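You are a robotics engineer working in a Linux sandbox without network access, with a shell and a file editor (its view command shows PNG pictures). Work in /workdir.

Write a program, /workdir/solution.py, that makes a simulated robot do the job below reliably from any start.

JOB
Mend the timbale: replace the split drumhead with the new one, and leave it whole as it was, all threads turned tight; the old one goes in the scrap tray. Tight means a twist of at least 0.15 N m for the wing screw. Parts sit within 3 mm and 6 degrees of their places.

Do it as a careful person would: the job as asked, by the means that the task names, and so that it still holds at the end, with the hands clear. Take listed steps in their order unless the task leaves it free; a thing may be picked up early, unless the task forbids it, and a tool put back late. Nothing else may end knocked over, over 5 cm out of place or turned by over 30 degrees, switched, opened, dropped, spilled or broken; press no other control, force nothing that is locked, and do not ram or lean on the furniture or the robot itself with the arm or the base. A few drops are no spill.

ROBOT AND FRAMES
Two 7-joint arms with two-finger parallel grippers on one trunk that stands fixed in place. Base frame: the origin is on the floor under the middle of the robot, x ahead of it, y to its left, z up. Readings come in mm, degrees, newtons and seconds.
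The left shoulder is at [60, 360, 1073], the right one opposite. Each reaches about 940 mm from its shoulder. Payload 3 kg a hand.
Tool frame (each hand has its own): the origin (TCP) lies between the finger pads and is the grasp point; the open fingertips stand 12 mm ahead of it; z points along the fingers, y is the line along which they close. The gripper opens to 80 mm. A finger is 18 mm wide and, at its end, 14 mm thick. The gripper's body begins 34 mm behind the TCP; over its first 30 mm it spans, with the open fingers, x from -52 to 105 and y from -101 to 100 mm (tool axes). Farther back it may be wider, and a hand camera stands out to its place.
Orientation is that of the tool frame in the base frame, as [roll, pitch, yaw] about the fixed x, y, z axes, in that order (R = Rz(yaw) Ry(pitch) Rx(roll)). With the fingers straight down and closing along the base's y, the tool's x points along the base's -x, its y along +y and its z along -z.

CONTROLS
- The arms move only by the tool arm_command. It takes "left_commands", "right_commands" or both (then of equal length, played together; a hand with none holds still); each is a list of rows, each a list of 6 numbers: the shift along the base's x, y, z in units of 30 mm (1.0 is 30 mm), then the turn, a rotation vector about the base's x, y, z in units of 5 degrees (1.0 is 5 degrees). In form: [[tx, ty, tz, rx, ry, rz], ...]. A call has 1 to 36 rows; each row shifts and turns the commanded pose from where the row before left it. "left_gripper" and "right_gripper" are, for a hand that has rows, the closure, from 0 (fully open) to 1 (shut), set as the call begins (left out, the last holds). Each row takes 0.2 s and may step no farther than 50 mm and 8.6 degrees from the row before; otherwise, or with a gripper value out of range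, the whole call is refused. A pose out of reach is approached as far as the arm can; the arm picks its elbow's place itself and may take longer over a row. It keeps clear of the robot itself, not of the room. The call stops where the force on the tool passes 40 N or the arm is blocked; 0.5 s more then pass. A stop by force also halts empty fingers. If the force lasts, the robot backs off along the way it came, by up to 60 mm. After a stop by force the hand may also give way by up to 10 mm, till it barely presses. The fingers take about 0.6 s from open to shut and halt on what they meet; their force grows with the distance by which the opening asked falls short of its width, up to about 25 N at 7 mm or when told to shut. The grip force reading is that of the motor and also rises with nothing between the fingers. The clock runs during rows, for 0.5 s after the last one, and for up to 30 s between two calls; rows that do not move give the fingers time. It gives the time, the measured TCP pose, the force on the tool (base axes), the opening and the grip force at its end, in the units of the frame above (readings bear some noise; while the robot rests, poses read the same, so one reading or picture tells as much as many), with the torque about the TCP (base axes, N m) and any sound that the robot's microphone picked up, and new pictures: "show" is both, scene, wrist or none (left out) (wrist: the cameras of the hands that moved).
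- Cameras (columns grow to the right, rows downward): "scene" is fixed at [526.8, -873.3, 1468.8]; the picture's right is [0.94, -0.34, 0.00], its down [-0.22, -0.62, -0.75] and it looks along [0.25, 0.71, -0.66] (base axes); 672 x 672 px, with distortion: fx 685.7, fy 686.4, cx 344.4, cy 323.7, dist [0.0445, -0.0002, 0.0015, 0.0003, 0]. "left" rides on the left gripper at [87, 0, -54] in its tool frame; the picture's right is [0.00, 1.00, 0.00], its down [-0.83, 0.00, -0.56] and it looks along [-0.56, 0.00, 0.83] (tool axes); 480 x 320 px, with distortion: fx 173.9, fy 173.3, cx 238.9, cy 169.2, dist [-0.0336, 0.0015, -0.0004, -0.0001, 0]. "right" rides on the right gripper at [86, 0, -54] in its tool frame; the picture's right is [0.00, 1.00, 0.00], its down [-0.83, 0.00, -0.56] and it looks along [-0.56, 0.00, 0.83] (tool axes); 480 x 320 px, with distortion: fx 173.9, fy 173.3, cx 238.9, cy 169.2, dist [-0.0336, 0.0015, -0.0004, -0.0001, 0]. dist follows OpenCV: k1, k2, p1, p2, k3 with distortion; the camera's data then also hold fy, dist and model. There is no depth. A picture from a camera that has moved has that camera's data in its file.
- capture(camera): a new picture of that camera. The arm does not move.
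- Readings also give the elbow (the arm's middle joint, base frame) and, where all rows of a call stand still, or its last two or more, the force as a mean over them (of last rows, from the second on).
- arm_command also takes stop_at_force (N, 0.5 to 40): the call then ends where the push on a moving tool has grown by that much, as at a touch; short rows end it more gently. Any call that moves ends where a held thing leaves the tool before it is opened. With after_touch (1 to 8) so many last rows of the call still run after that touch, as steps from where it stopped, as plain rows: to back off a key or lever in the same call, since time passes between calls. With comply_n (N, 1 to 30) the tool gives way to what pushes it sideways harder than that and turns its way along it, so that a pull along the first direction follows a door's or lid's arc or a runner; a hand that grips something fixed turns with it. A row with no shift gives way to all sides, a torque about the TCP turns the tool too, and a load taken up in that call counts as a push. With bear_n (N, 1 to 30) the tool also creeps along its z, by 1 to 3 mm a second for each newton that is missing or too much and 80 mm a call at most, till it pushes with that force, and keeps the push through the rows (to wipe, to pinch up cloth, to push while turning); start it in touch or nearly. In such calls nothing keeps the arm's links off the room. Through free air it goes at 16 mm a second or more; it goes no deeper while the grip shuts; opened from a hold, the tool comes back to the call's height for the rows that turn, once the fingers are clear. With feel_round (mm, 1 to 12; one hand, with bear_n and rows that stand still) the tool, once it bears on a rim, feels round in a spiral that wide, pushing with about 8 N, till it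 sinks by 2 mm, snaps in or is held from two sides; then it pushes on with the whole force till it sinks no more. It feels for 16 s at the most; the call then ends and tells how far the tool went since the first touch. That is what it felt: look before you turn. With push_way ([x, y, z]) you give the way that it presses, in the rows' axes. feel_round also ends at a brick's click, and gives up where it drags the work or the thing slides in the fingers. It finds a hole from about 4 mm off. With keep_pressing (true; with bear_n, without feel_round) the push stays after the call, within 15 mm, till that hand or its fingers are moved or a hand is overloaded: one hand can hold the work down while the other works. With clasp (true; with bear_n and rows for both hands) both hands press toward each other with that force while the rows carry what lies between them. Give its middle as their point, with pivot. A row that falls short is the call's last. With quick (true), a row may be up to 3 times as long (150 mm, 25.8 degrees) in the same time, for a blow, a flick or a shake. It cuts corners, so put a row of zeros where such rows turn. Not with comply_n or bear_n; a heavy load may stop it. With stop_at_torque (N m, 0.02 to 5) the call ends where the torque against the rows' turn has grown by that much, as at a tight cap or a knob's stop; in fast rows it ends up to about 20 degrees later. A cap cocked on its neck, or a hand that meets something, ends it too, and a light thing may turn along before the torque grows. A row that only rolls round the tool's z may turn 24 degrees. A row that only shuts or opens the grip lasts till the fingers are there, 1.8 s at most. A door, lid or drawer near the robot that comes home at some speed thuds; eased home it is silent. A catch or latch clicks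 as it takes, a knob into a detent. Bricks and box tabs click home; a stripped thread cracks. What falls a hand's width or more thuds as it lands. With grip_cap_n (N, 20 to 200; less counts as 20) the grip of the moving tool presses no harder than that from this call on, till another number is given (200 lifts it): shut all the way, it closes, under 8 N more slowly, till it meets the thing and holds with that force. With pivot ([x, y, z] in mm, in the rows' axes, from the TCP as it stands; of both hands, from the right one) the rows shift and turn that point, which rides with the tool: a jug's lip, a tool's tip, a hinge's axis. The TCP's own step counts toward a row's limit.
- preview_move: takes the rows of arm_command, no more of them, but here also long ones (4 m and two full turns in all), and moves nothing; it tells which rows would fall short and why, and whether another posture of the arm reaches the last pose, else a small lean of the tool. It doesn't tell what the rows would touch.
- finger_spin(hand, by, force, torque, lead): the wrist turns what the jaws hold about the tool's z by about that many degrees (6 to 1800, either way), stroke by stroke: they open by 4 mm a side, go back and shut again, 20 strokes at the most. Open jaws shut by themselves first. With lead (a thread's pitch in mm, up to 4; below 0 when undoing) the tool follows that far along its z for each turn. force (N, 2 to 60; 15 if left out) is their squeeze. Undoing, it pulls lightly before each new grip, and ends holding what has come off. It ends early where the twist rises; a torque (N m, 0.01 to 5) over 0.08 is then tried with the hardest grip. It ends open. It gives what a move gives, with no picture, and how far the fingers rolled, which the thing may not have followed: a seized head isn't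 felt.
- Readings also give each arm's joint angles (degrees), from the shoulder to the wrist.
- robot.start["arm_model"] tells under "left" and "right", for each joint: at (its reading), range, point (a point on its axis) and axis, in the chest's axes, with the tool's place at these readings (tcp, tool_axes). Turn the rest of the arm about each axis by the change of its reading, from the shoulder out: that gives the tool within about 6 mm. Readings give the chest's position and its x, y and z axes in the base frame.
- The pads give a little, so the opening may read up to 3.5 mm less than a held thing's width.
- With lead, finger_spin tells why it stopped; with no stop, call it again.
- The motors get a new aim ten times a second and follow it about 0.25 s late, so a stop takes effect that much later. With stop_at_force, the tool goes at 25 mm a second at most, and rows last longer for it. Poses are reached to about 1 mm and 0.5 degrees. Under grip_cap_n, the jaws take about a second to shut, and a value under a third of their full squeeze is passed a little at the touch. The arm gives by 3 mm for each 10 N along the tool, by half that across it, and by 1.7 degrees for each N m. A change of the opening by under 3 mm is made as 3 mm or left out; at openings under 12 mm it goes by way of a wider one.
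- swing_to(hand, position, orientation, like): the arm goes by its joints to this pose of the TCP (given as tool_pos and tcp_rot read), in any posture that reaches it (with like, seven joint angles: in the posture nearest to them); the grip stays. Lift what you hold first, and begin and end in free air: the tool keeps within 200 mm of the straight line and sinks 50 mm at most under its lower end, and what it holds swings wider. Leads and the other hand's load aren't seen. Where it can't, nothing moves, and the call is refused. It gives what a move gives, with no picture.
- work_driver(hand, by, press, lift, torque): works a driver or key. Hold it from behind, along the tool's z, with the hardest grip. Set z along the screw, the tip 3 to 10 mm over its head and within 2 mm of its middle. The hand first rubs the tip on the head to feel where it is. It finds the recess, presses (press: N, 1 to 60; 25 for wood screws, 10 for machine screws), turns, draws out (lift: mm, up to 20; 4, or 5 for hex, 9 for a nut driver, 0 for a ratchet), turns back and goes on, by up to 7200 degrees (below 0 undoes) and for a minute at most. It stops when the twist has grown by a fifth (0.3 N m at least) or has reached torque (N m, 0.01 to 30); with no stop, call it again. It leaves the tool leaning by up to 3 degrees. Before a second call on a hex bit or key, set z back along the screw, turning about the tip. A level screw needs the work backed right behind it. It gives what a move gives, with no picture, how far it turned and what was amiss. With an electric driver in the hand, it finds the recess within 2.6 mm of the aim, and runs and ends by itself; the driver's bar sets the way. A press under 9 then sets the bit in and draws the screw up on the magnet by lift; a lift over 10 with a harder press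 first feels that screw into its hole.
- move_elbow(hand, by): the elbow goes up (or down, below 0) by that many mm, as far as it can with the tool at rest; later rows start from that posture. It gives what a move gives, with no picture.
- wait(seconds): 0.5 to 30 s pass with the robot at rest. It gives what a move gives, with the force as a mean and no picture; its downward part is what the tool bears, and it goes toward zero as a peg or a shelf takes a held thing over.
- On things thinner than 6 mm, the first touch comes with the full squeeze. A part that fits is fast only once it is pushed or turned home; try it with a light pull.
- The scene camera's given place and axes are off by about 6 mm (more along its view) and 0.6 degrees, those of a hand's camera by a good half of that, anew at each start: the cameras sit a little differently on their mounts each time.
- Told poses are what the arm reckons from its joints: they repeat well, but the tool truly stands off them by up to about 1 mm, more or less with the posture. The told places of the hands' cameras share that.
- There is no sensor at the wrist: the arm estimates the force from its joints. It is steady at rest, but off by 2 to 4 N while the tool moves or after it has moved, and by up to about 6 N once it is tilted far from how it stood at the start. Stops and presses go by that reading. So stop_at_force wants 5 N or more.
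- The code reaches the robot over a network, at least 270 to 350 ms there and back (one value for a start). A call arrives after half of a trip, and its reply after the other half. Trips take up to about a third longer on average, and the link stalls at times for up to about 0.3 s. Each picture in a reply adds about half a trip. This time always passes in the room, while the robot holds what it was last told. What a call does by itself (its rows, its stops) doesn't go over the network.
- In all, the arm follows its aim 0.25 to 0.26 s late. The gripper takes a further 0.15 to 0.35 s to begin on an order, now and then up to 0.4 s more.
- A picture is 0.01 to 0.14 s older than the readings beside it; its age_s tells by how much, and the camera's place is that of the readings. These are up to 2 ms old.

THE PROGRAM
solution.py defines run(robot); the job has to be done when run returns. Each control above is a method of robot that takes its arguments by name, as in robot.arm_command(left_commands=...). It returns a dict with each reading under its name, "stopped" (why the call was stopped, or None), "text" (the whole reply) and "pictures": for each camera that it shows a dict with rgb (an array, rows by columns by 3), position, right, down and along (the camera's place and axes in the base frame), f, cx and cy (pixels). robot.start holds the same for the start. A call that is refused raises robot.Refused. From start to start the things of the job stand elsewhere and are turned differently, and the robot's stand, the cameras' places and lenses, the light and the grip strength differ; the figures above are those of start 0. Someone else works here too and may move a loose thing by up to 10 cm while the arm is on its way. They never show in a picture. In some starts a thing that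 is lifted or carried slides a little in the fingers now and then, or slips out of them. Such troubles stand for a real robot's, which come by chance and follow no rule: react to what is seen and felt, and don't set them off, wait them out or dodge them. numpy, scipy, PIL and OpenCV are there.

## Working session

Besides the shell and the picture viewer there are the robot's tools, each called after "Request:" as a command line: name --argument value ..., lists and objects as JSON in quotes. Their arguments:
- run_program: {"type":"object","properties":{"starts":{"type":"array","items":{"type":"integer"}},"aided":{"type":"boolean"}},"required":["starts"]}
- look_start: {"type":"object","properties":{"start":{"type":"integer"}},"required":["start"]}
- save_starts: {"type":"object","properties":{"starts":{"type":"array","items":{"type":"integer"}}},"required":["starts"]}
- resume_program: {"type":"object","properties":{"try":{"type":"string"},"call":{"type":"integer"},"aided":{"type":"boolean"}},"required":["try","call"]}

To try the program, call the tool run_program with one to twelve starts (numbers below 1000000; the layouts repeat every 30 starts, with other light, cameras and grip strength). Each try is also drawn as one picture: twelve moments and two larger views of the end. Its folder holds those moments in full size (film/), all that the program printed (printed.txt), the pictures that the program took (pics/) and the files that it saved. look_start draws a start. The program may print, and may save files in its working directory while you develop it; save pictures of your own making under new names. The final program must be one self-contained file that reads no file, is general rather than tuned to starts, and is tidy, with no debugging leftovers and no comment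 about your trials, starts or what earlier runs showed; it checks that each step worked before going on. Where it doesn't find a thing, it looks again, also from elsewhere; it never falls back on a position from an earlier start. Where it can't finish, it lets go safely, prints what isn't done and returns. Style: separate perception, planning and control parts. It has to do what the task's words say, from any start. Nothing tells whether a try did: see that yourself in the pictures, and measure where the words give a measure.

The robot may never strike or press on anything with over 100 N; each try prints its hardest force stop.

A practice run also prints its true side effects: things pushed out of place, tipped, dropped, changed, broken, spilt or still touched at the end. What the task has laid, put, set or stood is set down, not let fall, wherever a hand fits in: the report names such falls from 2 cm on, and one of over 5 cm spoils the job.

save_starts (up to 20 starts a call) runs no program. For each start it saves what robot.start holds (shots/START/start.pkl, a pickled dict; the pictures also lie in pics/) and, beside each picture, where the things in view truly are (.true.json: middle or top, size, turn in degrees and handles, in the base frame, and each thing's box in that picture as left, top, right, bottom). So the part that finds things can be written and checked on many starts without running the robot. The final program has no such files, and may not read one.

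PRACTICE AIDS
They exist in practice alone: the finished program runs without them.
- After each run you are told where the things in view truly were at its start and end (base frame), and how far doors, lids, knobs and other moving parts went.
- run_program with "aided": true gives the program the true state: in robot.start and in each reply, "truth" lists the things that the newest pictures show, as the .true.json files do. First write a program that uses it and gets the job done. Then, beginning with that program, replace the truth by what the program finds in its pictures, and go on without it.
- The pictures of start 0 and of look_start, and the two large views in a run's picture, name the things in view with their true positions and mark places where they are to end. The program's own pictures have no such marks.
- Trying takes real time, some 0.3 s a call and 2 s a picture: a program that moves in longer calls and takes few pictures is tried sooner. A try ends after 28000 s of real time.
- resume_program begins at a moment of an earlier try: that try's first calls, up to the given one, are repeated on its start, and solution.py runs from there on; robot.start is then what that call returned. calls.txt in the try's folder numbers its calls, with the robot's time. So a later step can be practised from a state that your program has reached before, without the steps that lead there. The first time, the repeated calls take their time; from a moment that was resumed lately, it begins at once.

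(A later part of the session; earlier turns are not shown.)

View /tmp/m0.png

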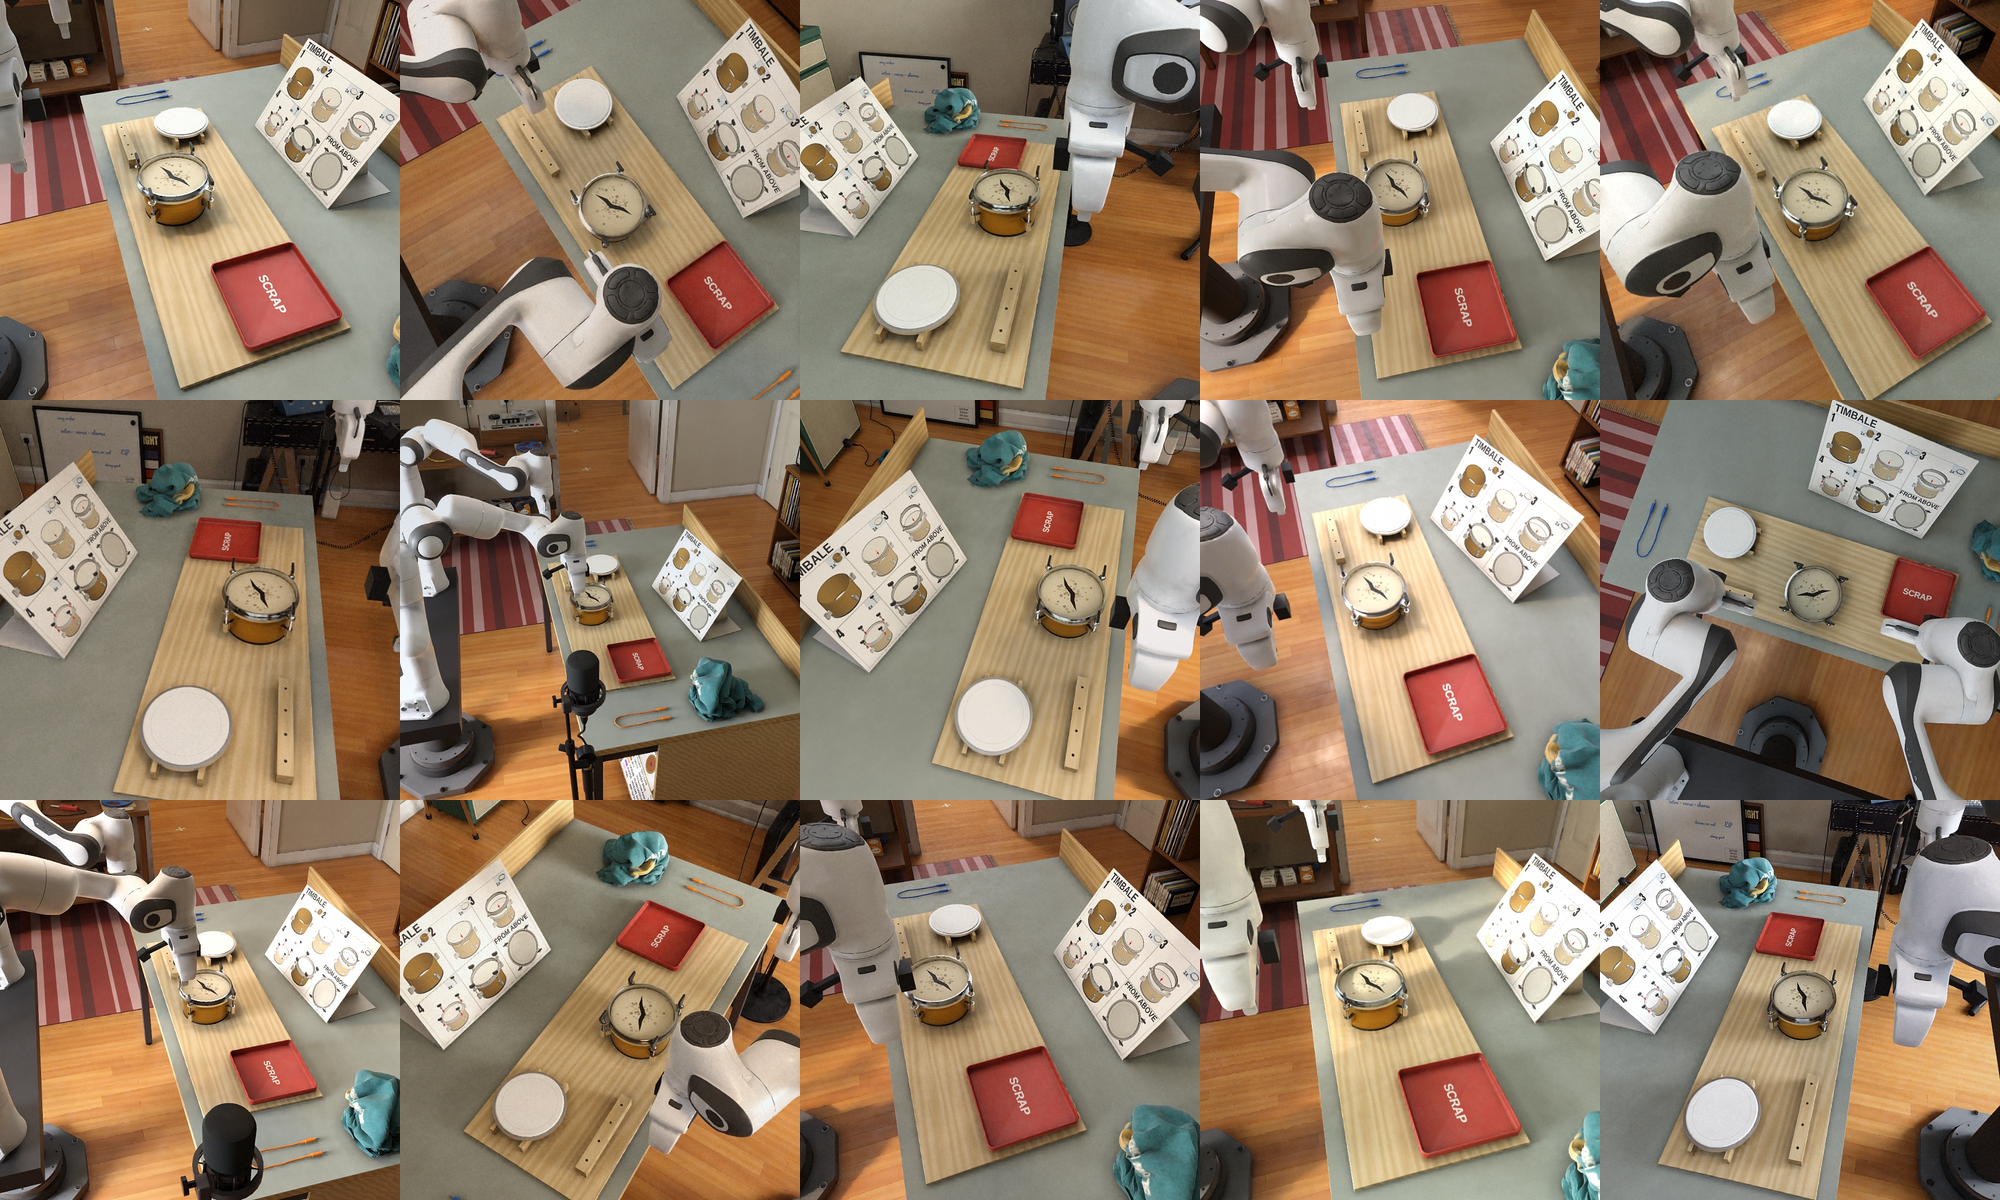

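View /tmp/m1.png

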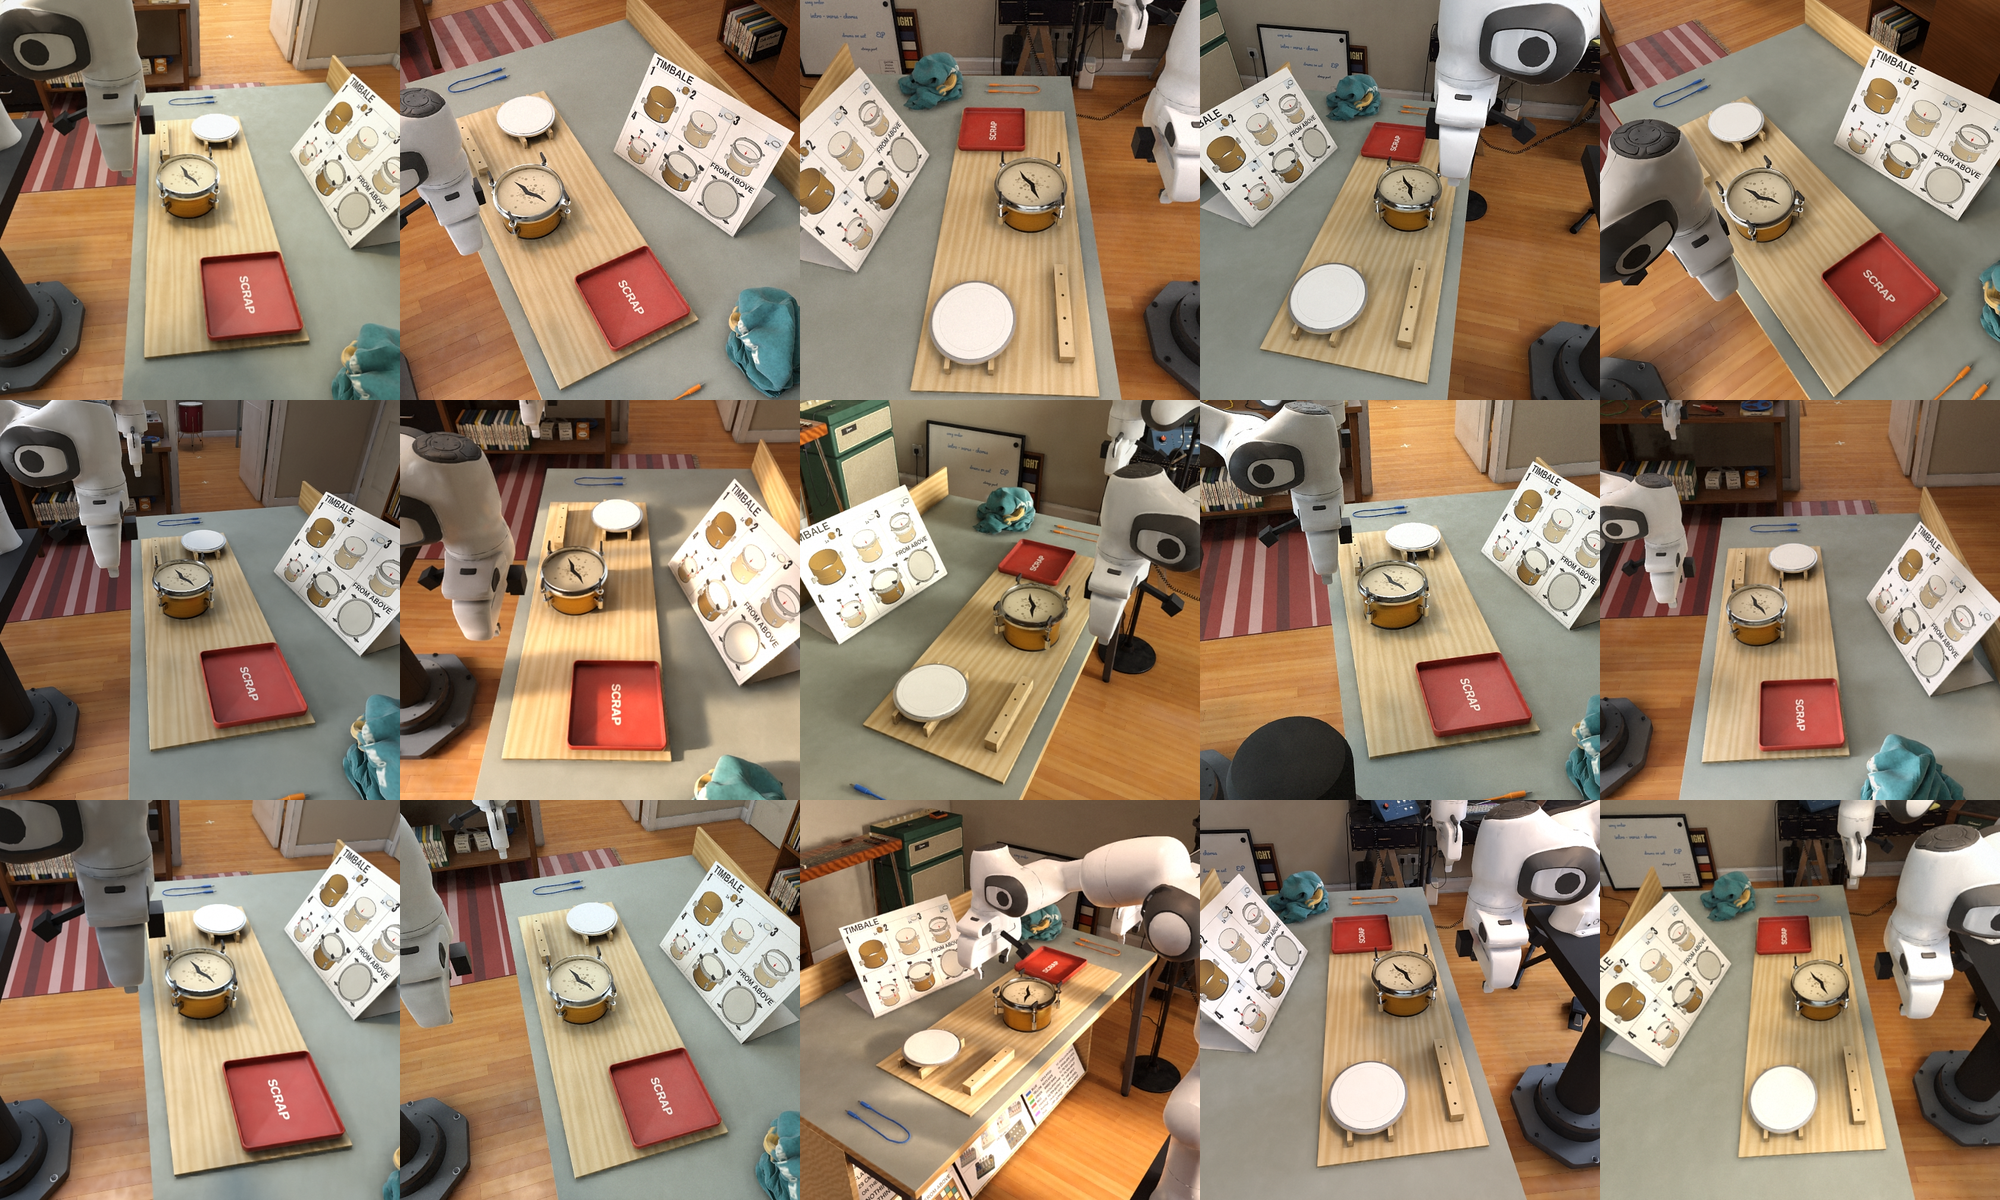

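```bash
mkdir -p /workdir/dev && cd /workdir/dev && cat > lib.py <<'EOF'
import numpy as np, pickle, math, time
from scipy.spatial.transform import Rotation as Rot

def rpy2R(rpy): return Rot.from_euler('xyz', rpy, degrees=True).as_matrix()
def R2rpy(R): return Rot.from_matrix(R).as_euler('xyz', degrees=True)
def Rz(a): return Rot.from_euler('z', a, degrees=True).as_matrix()
def Ry(a): return Rot.from_euler('y', a, degrees=True).as_matrix()
def Rx(a): return Rot.from_euler('x', a, degrees=True).as_matrix()
DOWN = np.diag([-1.0, 1.0, -1.0])
def down(yaw=0): return Rz(yaw) @ DOWN

class Dev:
    def __init__(s, robot):
        s.r = robot; s.st = dict(robot.start); s.n = 0; s.log = []
    def upd(s, rep):
        for k, v in rep.items():
            if k != 'pictures': s.st[k] = v
        return rep
    def pos(s, h): return np.array(s.st[h + '_tool_pos'], float)
    def R(s, h): return rpy2R(s.st[h + '_tcp_rot'])
    def brief(s, h, tag=''):
        st = s.st
        print(f"[{tag}] t={st['time']} {h} p={st[h+'_tool_pos']} rot={st[h+'_tcp_rot']} F={st[h+'_wrist_force']} T={st[h+'_torque']} open={st[h+'_opening']} g={st[h+'_gripper_force']} q={st[h+'_joint angles']} stop={st.get('stopped')}", flush=True)
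    def rows(s, p0, R0, p1, R1, step=40.0, astep=7.0):
        dp = np.asarray(p1, float) - p0
        rv = np.degrees(Rot.from_matrix(R1 @ R0.T).as_rotvec())
        n = max(1, int(math.ceil(max(np.linalg.norm(dp) / step, np.linalg.norm(rv) / astep))))
        return [list(map(float, np.r_[dp / n / 30, rv / n / 5]))] * n
    def cmd(s, h, rows, grip=None, **kw):
        rep = None
        for i in range(0, len(rows), 36):
            a = {h + '_commands': rows[i:i + 36]}
            if grip is not None: a[h + '_gripper'] = float(grip)
            rep = s.upd(s.r.arm_command(**a, **kw))
            if rep['stopped']: break
        return rep
    def move(s, h, p=None, R=None, step=40.0, astep=7.0, grip=None, **kw):
        p = s.pos(h) if p is None else p
        R = s.R(h) if R is None else R
        return s.cmd(h, s.rows(s.pos(h), s.R(h), p, R, step, astep), grip, **kw)
    def path(s, h, wps, step=40.0, astep=7.0, grip=None, **kw):
        p, R = s.pos(h), s.R(h); rows = []
        for q, Q in wps:
            q = np.asarray(q, float); rows += s.rows(p, R, q, Q, step, astep); p, R = q, Q
        return s.cmd(h, rows, grip, **kw)
    def grip(s, h, opening, **kw):
        return s.cmd(h, [[0.0] * 6], 1 - opening / 80.0, **kw)
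    def snap(s, cam, name):
        rep = s.upd(s.r.capture(camera=cam))
        d = {k: v for k, v in s.st.items() if k not in ('arm_model',)}
        d['pictures'] = rep['pictures']
        pickle.dump(d, open(f'{name}.pkl', 'wb'))
        return rep
    def thing(s, name):
        return [t for t in s.st['truth'] if t['name'] == name] if isinstance(s.st['truth'], list) else [t for t in s.st['truth']['things'] if t['name'] == name]
EOF
cat > e1.py <<'EOF'
def run(robot):
    d = Dev(robot)
    print(type(robot.start['truth']), robot.start['truth'])
    c = np.array(d.thing('timbale shell')[0]['centre']); y0 = c[1]
    d.move('right', [690, y0, 1000], down(0)); d.brief('right', 'over'); print(d.st['text'])
    d.snap('right', 'a0')
    d.move('right', [690, y0, 930], down(0)); d.brief('right', 'over')
    d.snap('right', 'a1')
    # side views of the drum: camera looks nearly level
    d.path('right', [([560, y0-70, 950], down(0)), ([600, y0-70, 900], Ry(-30) @ down(0))]); d.brief('right', 'side')
    d.snap('right', 'a2')
    d.path('right', [([640, y0-70, 890], down(0))]); d.brief('right', 'screw')
    d.snap('right', 'a3')
    # left hand over rack and new head
    d.move('left', [680, y0+320, 900], down(0)); d.brief('left', 'rack')
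    d.snap('left', 'a4')
    d.move('left', [790, y0+320, 830], down(0)); d.brief('left', 'head')
    d.snap('left', 'a5')
    d.snap('scene', 'a6')
    d.move('left', [680, y0+320, 950], down(0))
    for h, p in (('right', [780, y0+70, 865]), ('right', [780, y0+120, 865]), ('right', [780, y0+170, 865]), ('left', [780, y0+70, 865]), ('left', [780, y0+170, 865])):
        rep = robot.preview_move(**{h + '_commands': d.rows(d.pos(h), d.R(h), p, down(0))})
        print(h, p, rep['text'], list(rep.keys()))
    # try to undo the near right screw
    d.move('right', [640, y0-70, 890], down(0), grip=0.6); d.brief('right', 'pre')
    d.move('right', [640, y0-70, 890], down(90)); d.brief('right', 'pre')
    d.move('right', [640, y0-70, 868], down(90), step=8); d.brief('right', 'pre')
    d.snap('right', 'a7')
    d.grip('right', 0); d.brief('right', 'shut')
    d.snap('right', 'a8')
    for i in range(4):
        rep = d.upd(robot.finger_spin(hand='right', by=-720, force=20, lead=-1.0)); print(rep['text']); d.brief('right', 'spin')
        d.snap('right', f'a9_{i}'); print(d.thing('wing screw'), d.thing('timbale shell'))
        if d.st['right_opening'] < 8: break
EOF
cat > mk.sh <<'EOF'
#!/bin/bash
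cd /workdir/dev; cat lib.py "$@" > /workdir/solution.py
EOF
chmod +x mk.sh; ./mk.sh e1.py
```

```text
(no output)
```

Request:
run_program --starts '[0]' --aided true

```text
start 0: the program ran to its end; ended at 259 s after 33 calls; force stops 0; side effects: td screw3 is still touched; picture: runs/003_start0/film.png
truly, at the start (base frame, mm): new drumhead middle [825.0, 190.0, 784.0], turned -90.0 degrees; drum hoop middle [710.0, -130.0, 843.0], turned -90.0 degrees; wing screw middle [780.0, -200.0, 834.0], turned -90.0 degrees; wing screw middle [780.0, -60.0, 834.0], turned -90.0 degrees; wing screw middle [640.0, -60.0, 835.0], turned -90.0 degrees; wing screw middle [640.0, -200.0, 835.0], turned -90.0 degrees; split drumhead middle [710.0, -130.0, 836.0], turned -90.0 degrees; scrap tray top [820.0, -455.0, 753.0], turned -90.0 degrees; timbale shell middle [710.0, -130.0, 794.0], turned -90.0 degrees
truly, at the end (base frame, mm): new drumhead middle [825.0, 190.0, 784.0], turned -90.0 degrees; drum hoop middle [709.0, -131.0, 843.0], turned -91.0 degrees; wing screw middle [778.0, -201.0, 834.0], turned -91.0 degrees; wing screw middle [780.0, -61.0, 834.0], turned -91.0 degrees; wing screw middle [638.0, -200.0, 844.0], turned 62.0 degrees; split drumhead middle [709.0, -131.0, 836.0], turned -91.0 degrees; scrap tray top [820.0, -455.0, 753.0], turned -90.0 degrees; timbale shell middle [709.0, -131.0, 794.0], turned -91.0 degrees; drum board middle [760.0, -130.0, 759.0], turned -90.0 degrees; scrap tray middle [820.0, -455.0, 760.0], turned -90.0 degrees; blue synth lead middle [736.0, 455.0, 742.0]; blue synth plug middle [838.0, 434.0, 745.0], turned -1.0 degrees; blue synth plug middle [838.0, 476.0, 745.0], turned 49.0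 degrees
: [286.0, -417.1, 1301.1]
chest position: [-0.1, -0.1, 1073.2]
chest axes: [[1.0, 0.0, 0.0], [0.0, 1.0, 0.0], [0.0, 0.0, 1.0]]
fingers rolled: -720.0
strokes: 5
[spin] t=234.3 right p=[637.9, -199.7, 875.6] rot=[-179.9, -0.2, 61.8] F=[-0.8, 0.6, 0.3] T=[-0.14, -0.02, -0.18] open=32.4 g=0.1 q=[-29.2, 34.5, 46.8, 114.7, -35.0, 45.7, -203.6] stop=None
[{'name': 'wing screw', 'centre': [778.0, -201.0, 834.0], 'size': [30.0, 12.0, 75.0], 'yaw': -91.0, 'tilt': 0, 'foot_top_z': [797.0, 872.0]}, {'name': 'wing screw', 'centre': [779.0, -61.0, 834.0], 'size': [30.0, 12.0, 75.0], 'yaw': -91.0, 'tilt': 0, 'foot_top_z': [797.0, 872.0]}, {'name': 'wing screw', 'centre': [638.0, -200.0, 840.0], 'size': [30.0, 12.0, 75.0], 'yaw': -118.0, 'tilt': 0, 'foot_top_z': [802.0, 877.0]}] [{'name': 'timbale shell', 'centre': [709.0, -131.0, 794.0], 'size': [153.0, 153.0, 90.0], 'yaw': -91.0, 'tilt': 0, 'foot_top_z': [749.0, 839.0]}]
time: 258.0
left_tool_pos: [680.1, 189.8, 949.8]
left_tcp_rot: [180.0, 0.0, 179.9]
left_wrist_force: [-0.7, 1.1, -0.3]
left_torque: [-0.03, -0.12, -0.1]
left_opening: 80.0
left_gripper_force: 0.0
left_joint angles: [13.3, 23.6, 2.2, 104.6, -1.1, 51.8, 16.0]
left_elbow: [256.0, 309.9, 1328.9]
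right_tool_pos: [637.7, -199.8, 880.5]
right_tcp_rot: [-180.0, -0.2, 61.7]
right_wrist_force: [-0.1, 1.3, -0.4]
right_torque: [-0.21, 0.07, -0.05]
right_opening: 5.6
right_gripper_force: 25.0
right_joint angles: [-29.4, 33.8, 47.2, 115.0, -34.4, 45.9, -203.8]
right_elbow: [283.0, -417.2, 1304.0]
chest position: [-0.1, -0.1, 1073.2]
chest axes: [[1.0, 0.0, 0.0], [0.0, 1.0, 0.0], [0.0, 0.0, 1.0]]
fingers rolled: -180.0
strokes: 2
stopped: it has come off its thread and is still held
[spin] t=258.0 right p=[637.7, -199.8, 880.5] rot=[-180.0, -0.2, 61.7] F=[-0.1, 1.3, -0.4] T=[-0.21, 0.07, -0.05] open=5.6 g=25.0 q=[-29.4, 33.8, 47.2, 115.0, -34.4, 45.9, -203.8] stop=it has come off its thread and is still held
[{'name': 'wing screw', 'centre': [778.0, -201.0, 834.0], 'size': [30.0, 12.0, 75.0], 'yaw': -91.0, 'tilt': 0, 'foot_top_z': [797.0, 872.0]}, {'name': 'wing screw', 'centre': [780.0, -61.0, 834.0], 'size': [30.0, 12.0, 75.0], 'yaw': -91.0, 'tilt': 0, 'foot_top_z': [797.0, 872.0]}, {'name': 'wing screw', 'centre': [638.0, -200.0, 844.0], 'size': [30.0, 12.0, 75.0], 'yaw': 62.0, 'tilt': 0, 'foot_top_z': [807.0, 882.0]}] [{'name': 'timbale shell', 'centre': [709.0, -131.0, 794.0], 'size': [153.0, 153.0, 90.0], 'yaw': -91.0, 'tilt': 0, 'foot_top_z': [749.0, 839.0]}]
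```

```bash
cd /workdir; ls runs/003_start0 runs/003_start0/pics; grep -v -E "^(left_|right_|chest|time)" runs/003_start0/printed.txt | cut -c1-420 | tail -n +2 | head -50; cat runs/003_start0/calls.txt | cut -c1-150 | tail -12
```

```text
runs/003_start0:
a0.pkl
a1.pkl
a2.pkl
a3.pkl
a4.pkl
a5.pkl
a6.pkl
a7.pkl
a8.pkl
a9_0.pkl
a9_1.pkl
a9_2.pkl
a9_3.pkl
calls.txt
film
film.png
pics
printed.txt
solution.py

runs/003_start0/pics:
000_left.json
000_left.png
000_right.json
000_right.png
000_scene.json
000_scene.png
002_right.json
002_right.png
004_right.json
004_right.png
007_right.json
007_right.png
009_right.json
009_right.png
012_left.json
012_left.png
014_left.json
014_left.png
015_scene.json
015_scene.png
026_right.json
026_right.png
029_right.json
029_right.png
032_right.json
032_right.png
035_right.json
035_right.png
038_right.json
038_right.png
041_right.json
041_right.png
[over] t=2.3 right p=[689.1, -129.8, 1000.1] rot=[-179.9, -0.2, -180.0] F=[0.1, 0.9, 0.1] T=[-0.18, 0.15, -0.13] open=80.0 g=0.1 q=[10.4, 25.4, 11.4, 94.5, -5.5, 60.9, 23.4] stop=None
right joints allow a turn about the tool's z of: [100.0, -250.0]
[over] t=4.2 right p=[690.7, -129.5, 929.9] rot=[-180.0, -0.1, -180.0] F=[1.3, 0.8, 0.7] T=[-0.14, 0.27, -0.29] open=80.0 g=0.0 q=[10.9, 30.3, 10.6, 97.6, -6.6, 52.7, 24.0] stop=None
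[side] t=7.6 right p=[600.0, -200.3, 900.1] rot=[179.8, 30.1, -180.0] F=[-0.1, 1.2, -0.3] T=[-0.37, 0.09, -0.2] open=80.0 g=0.0 q=[26.7, 15.1, -17.1, 135.4, -63.9, 1.2, 74.9] stop=None
[screw] t=10.3 right p=[639.6, -199.7, 890.0] rot=[-179.8, 0.0, 179.9] F=[-0.6, 1.6, 0.1] T=[-0.15, 0.03, -0.25] open=80.0 g=0.0 q=[-0.3, 23.8, 16.3, 115.9, -10.0, 41.7, 22.3] stop=None
[rack] t=13.2 left p=[680.0, 189.5, 900.8] rot=[-180.0, -0.1, 179.9] F=[-0.1, 1.4, -0.4] T=[-0.13, -0.11, -0.1] open=80.0 g=0.0 q=[13.5, 27.9, 2.1, 105.8, -1.3, 46.3, 16.1] stop=None
[head] t=15.5 left p=[789.7, 189.9, 829.4] rot=[-180.0, -0.1, 179.9] F=[-0.8, 1.8, -0.9] T=[-0.16, -0.07, -0.13] open=80.0 g=0.0 q=[12.1, 53.3, 1.4, 72.7, -1.4, 54.1, 13.7] stop=None
right [780, np.float64(-60.0), 865] every row is in reach ['stopped', 'text', 'every row is in reach', 'truth', 'pictures']
right [780, np.float64(-10.0), 865] every row is in reach ['stopped', 'text', 'every row is in reach', 'truth', 'pictures']
right [780, np.float64(40.0), 865] right hand would fall short: row 7 (row 7: the arm would meet the other arm; short by 25.0 mm and 0.0 degrees; no clear posture reaches the last pose from here; it does with the tool turned by [21.0, -21.0, 0.0] degrees about the base axes) ['stopped', 'text', 'right hand would fall short', 'truth', 'pictures']
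left [780, np.float64(-60.0), 865] left hand would fall short: row 8 (row 8: the arm is stretched; short by 35.0 mm and 0.0 degrees; no clear posture reaches the last pose from here; it does with the tool turned by [0.0, -30.0, 0.0] degrees about the base axes) ['stopped', 'text', 'left hand would fall short', 'truth', 'pictures']
left [780, np.float64(40.0), 865] every row is in reach ['stopped', 'text', 'every row is in reach', 'truth', 'pictures']
[pre] t=22.1 right p=[639.9, -199.6, 889.9] rot=[179.7, 0.3, -179.7] F=[-0.3, 0.9, 0.0] T=[-0.08, 0.18, -0.19] open=32.0 g=0.0 q=[-0.6, 23.7, 16.5, 116.1, -9.7, 41.1, 21.5] stop=None
[pre] t=25.7 right p=[640.0, -200.2, 890.2] rot=[-179.6, -0.2, -90.2] F=[0.1, -0.7, 1.5] T=[0.12, 0.0, -0.11] open=32.0 g=0.1 q=[-13.9, 26.3, 30.5, 115.7, -19.8, 42.6, -61.2] stop=None
[pre] t=27.1 right p=[640.4, -199.5, 868.5] rot=[180.0, 0.0, -89.9] F=[1.0, -0.1, 2.1] T=[0.0, 0.28, -0.21] open=32.0 g=0.0 q=[-13.1, 28.9, 29.4, 115.3, -21.2, 41.0, -60.7] stop=None
[shut] t=29.2 right p=[639.9, -199.5, 868.1] rot=[180.0, 0.0, -89.9] F=[0.6, -0.2, 1.6] T=[-0.03, 0.25, -0.12] open=6.4 g=24.3 q=[-13.1, 28.9, 29.4, 115.4, -21.2, 40.9, -60.6] stop=None
fingers rolled: -691.0
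strokes: 6
[spin] t=95.0 right p=[639.7, -199.3, 869.4] rot=[179.8, 0.6, 61.0] F=[0.1, 0.5, 0.9] T=[0.09, 0.32, -0.26] open=33.6 g=0.1 q=[-31.1, 37.5, 49.5, 113.6, -39.6, 47.8, -199.9] stop=None
[{'name': 'wing screw', 'centre': [780.0, -200.0, 834.0], 'size': [30.0, 12.0, 75.0], 'yaw': -90.0, 'tilt': 0, 'foot_top_z': [797.0, 872.0]}, {'name': 'wing screw', 'centre': [780.0, -60.0, 834.0], 'size': [30.0, 12.0, 75.0], 'yaw': -90.0, 'tilt': 0, 'foot_top_z': [797.0, 872.0]}, {'name': 'wing screw', 'centre': [640.0, -200.0, 836.0], 'size': [30.0, 12.0, 75.0], 'yaw': -121.0, 'tilt': 0, 'foot_top_z': [799.0, 874.0
fingers rolled: -720.0
strokes: 5
[spin] t=164.8 right p=[638.5, -199.7, 872.7] rot=[179.9, 0.4, 62.0] F=[0.3, 1.1, 0.2] T=[-0.03, 0.11, -0.29] open=33.6 g=0.1 q=[-29.6, 35.6, 47.6, 114.2, -36.8, 46.6, -202.7] stop=None
[{'name': 'wing screw', 'centre': [779.0, -201.0, 834.0], 'size': [30.0, 12.0, 75.0], 'yaw': -90.0, 'tilt': 0, 'foot_top_z': [797.0, 872.0]}, {'name': 'wing screw', 'centre': [780.0, -61.0, 834.0], 'size': [30.0, 12.0, 75.0], 'yaw': -90.0, 'tilt': 0, 'foot_top_z': [797.0, 872.0]}, {'name': 'wing screw', 'centre': [639.0, -200.0, 838.0], 'size': [30.0, 12.0, 75.0], 'yaw': -118.0, 'tilt': 0, 'foot_top_z': [800.0, 875.0
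fingers rolled: -720.0
strokes: 5
[spin] t=234.3 right p=[637.9, -199.7, 875.6] rot=[-179.9, -0.2, 61.8] F=[-0.8, 0.6, 0.3] T=[-0.14, -0.02, -0.18] open=32.4 g=0.1 q=[-29.2, 34.5, 46.8, 114.7, -35.0, 45.7, -203.6] stop=None
[{'name': 'wing screw', 'centre': [778.0, -201.0, 834.0], 'size': [30.0, 12.0, 75.0], 'yaw': -91.0, 'tilt': 0, 'foot_top_z': [797.0, 872.0]}, {'name': 'wing screw', 'centre': [779.0, -61.0, 834.0], 'size': [30.0, 12.0, 75.0], 'yaw': -91.0, 'tilt': 0, 'foot_top_z': [797.0, 872.0]}, {'name': 'wing screw', 'centre': [638.0, -200.0, 840.0], 'size': [30.0, 12.0, 75.0], 'yaw': -118.0, 'tilt': 0, 'foot_top_z': [802.0, 877.0
fingers rolled: -180.0
strokes: 2
stopped: it has come off its thread and is still held
[spin] t=258.0 right p=[637.7, -199.8, 880.5] rot=[-180.0, -0.2, 61.7] F=[-0.1, 1.3, -0.4] T=[-0.21, 0.07, -0.05] open=5.6 g=25.0 q=[-29.4, 33.8, 47.2, 115.0, -34.4, 45.9, -203.8] stop=it has come off its thread and is still held
[{'name': 'wing screw', 'centre': [778.0, -201.0, 834.0], 'size': [30.0, 12.0, 75.0], 'yaw': -91.0, 'tilt': 0, 'foot_top_z': [797.0, 872.0]}, {'name': 'wing screw', 'centre': [780.0, -61.0, 834.0], 'size': [30.0, 12.0, 75.0], 'yaw': -91.0, 'tilt': 0, 'foot_top_z': [797.0, 872.0]}, {'name': 'wing screw', 'centre': [638.0, -200.0, 844.0], 'size': [30.0, 12.0, 75.0], 'yaw': 62.0, 'tilt': 0, 'foot_top_z': [807.0, 882.0]}
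22 27.1 s arm_command
23 27.5 s capture
24 29.2 s arm_command
25 29.6 s capture
26 95.0 s finger_spin
27 95.3 s capture
28 164.8 s finger_spin
29 165.2 s capture
30 234.3 s finger_spin
31 234.6 s capture
32 258.0 s finger_spin
33 258.4 s capture
```

```bash
cd /workdir && cat > dev/view.py <<'EOF'
import sys, pickle, numpy as np
from PIL import Image
# usage: view.py out scale cols file[:x0,y0,x1,y1] ...
out, sc, cols = sys.argv[1], float(sys.argv[2]), int(sys.argv[3])
ims=[]
for a in sys.argv[4:]:
    f,*box=a.split(':')
    if f.endswith('.pkl'):
        im=Image.fromarray(list(pickle.load(open(f,'rb'))['pictures'].values())[0]['rgb'])
    else: im=Image.open(f).convert('RGB')
    if box: im=im.crop(tuple(map(int,box[0].split(','))))
    ims.append(im.resize((int(im.width*sc),int(im.height*sc)),Image.BICUBIC))
w=max(i.width for i in ims); h=max(i.height for i in ims)
rows=(len(ims)+cols-1)//cols
W=Image.new('RGB',(w*cols,h*rows))
for k,i in enumerate(ims): W.paste(i,((k%cols)*w,(k//cols)*h))
W.save(out)
EOF
R=runs/003_start0; python3 dev/view.py /tmp/a.png 2 2 $R/a0.pkl $R/a1.pkl $R/a2.pkl $R/a3.pkl;  python3 dev/view.py /tmp/b.png 2 2 $R/a4.pkl $R/a5.pkl $R/a8.pkl $R/a9_3.pkl
```

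```text
(no output)
```

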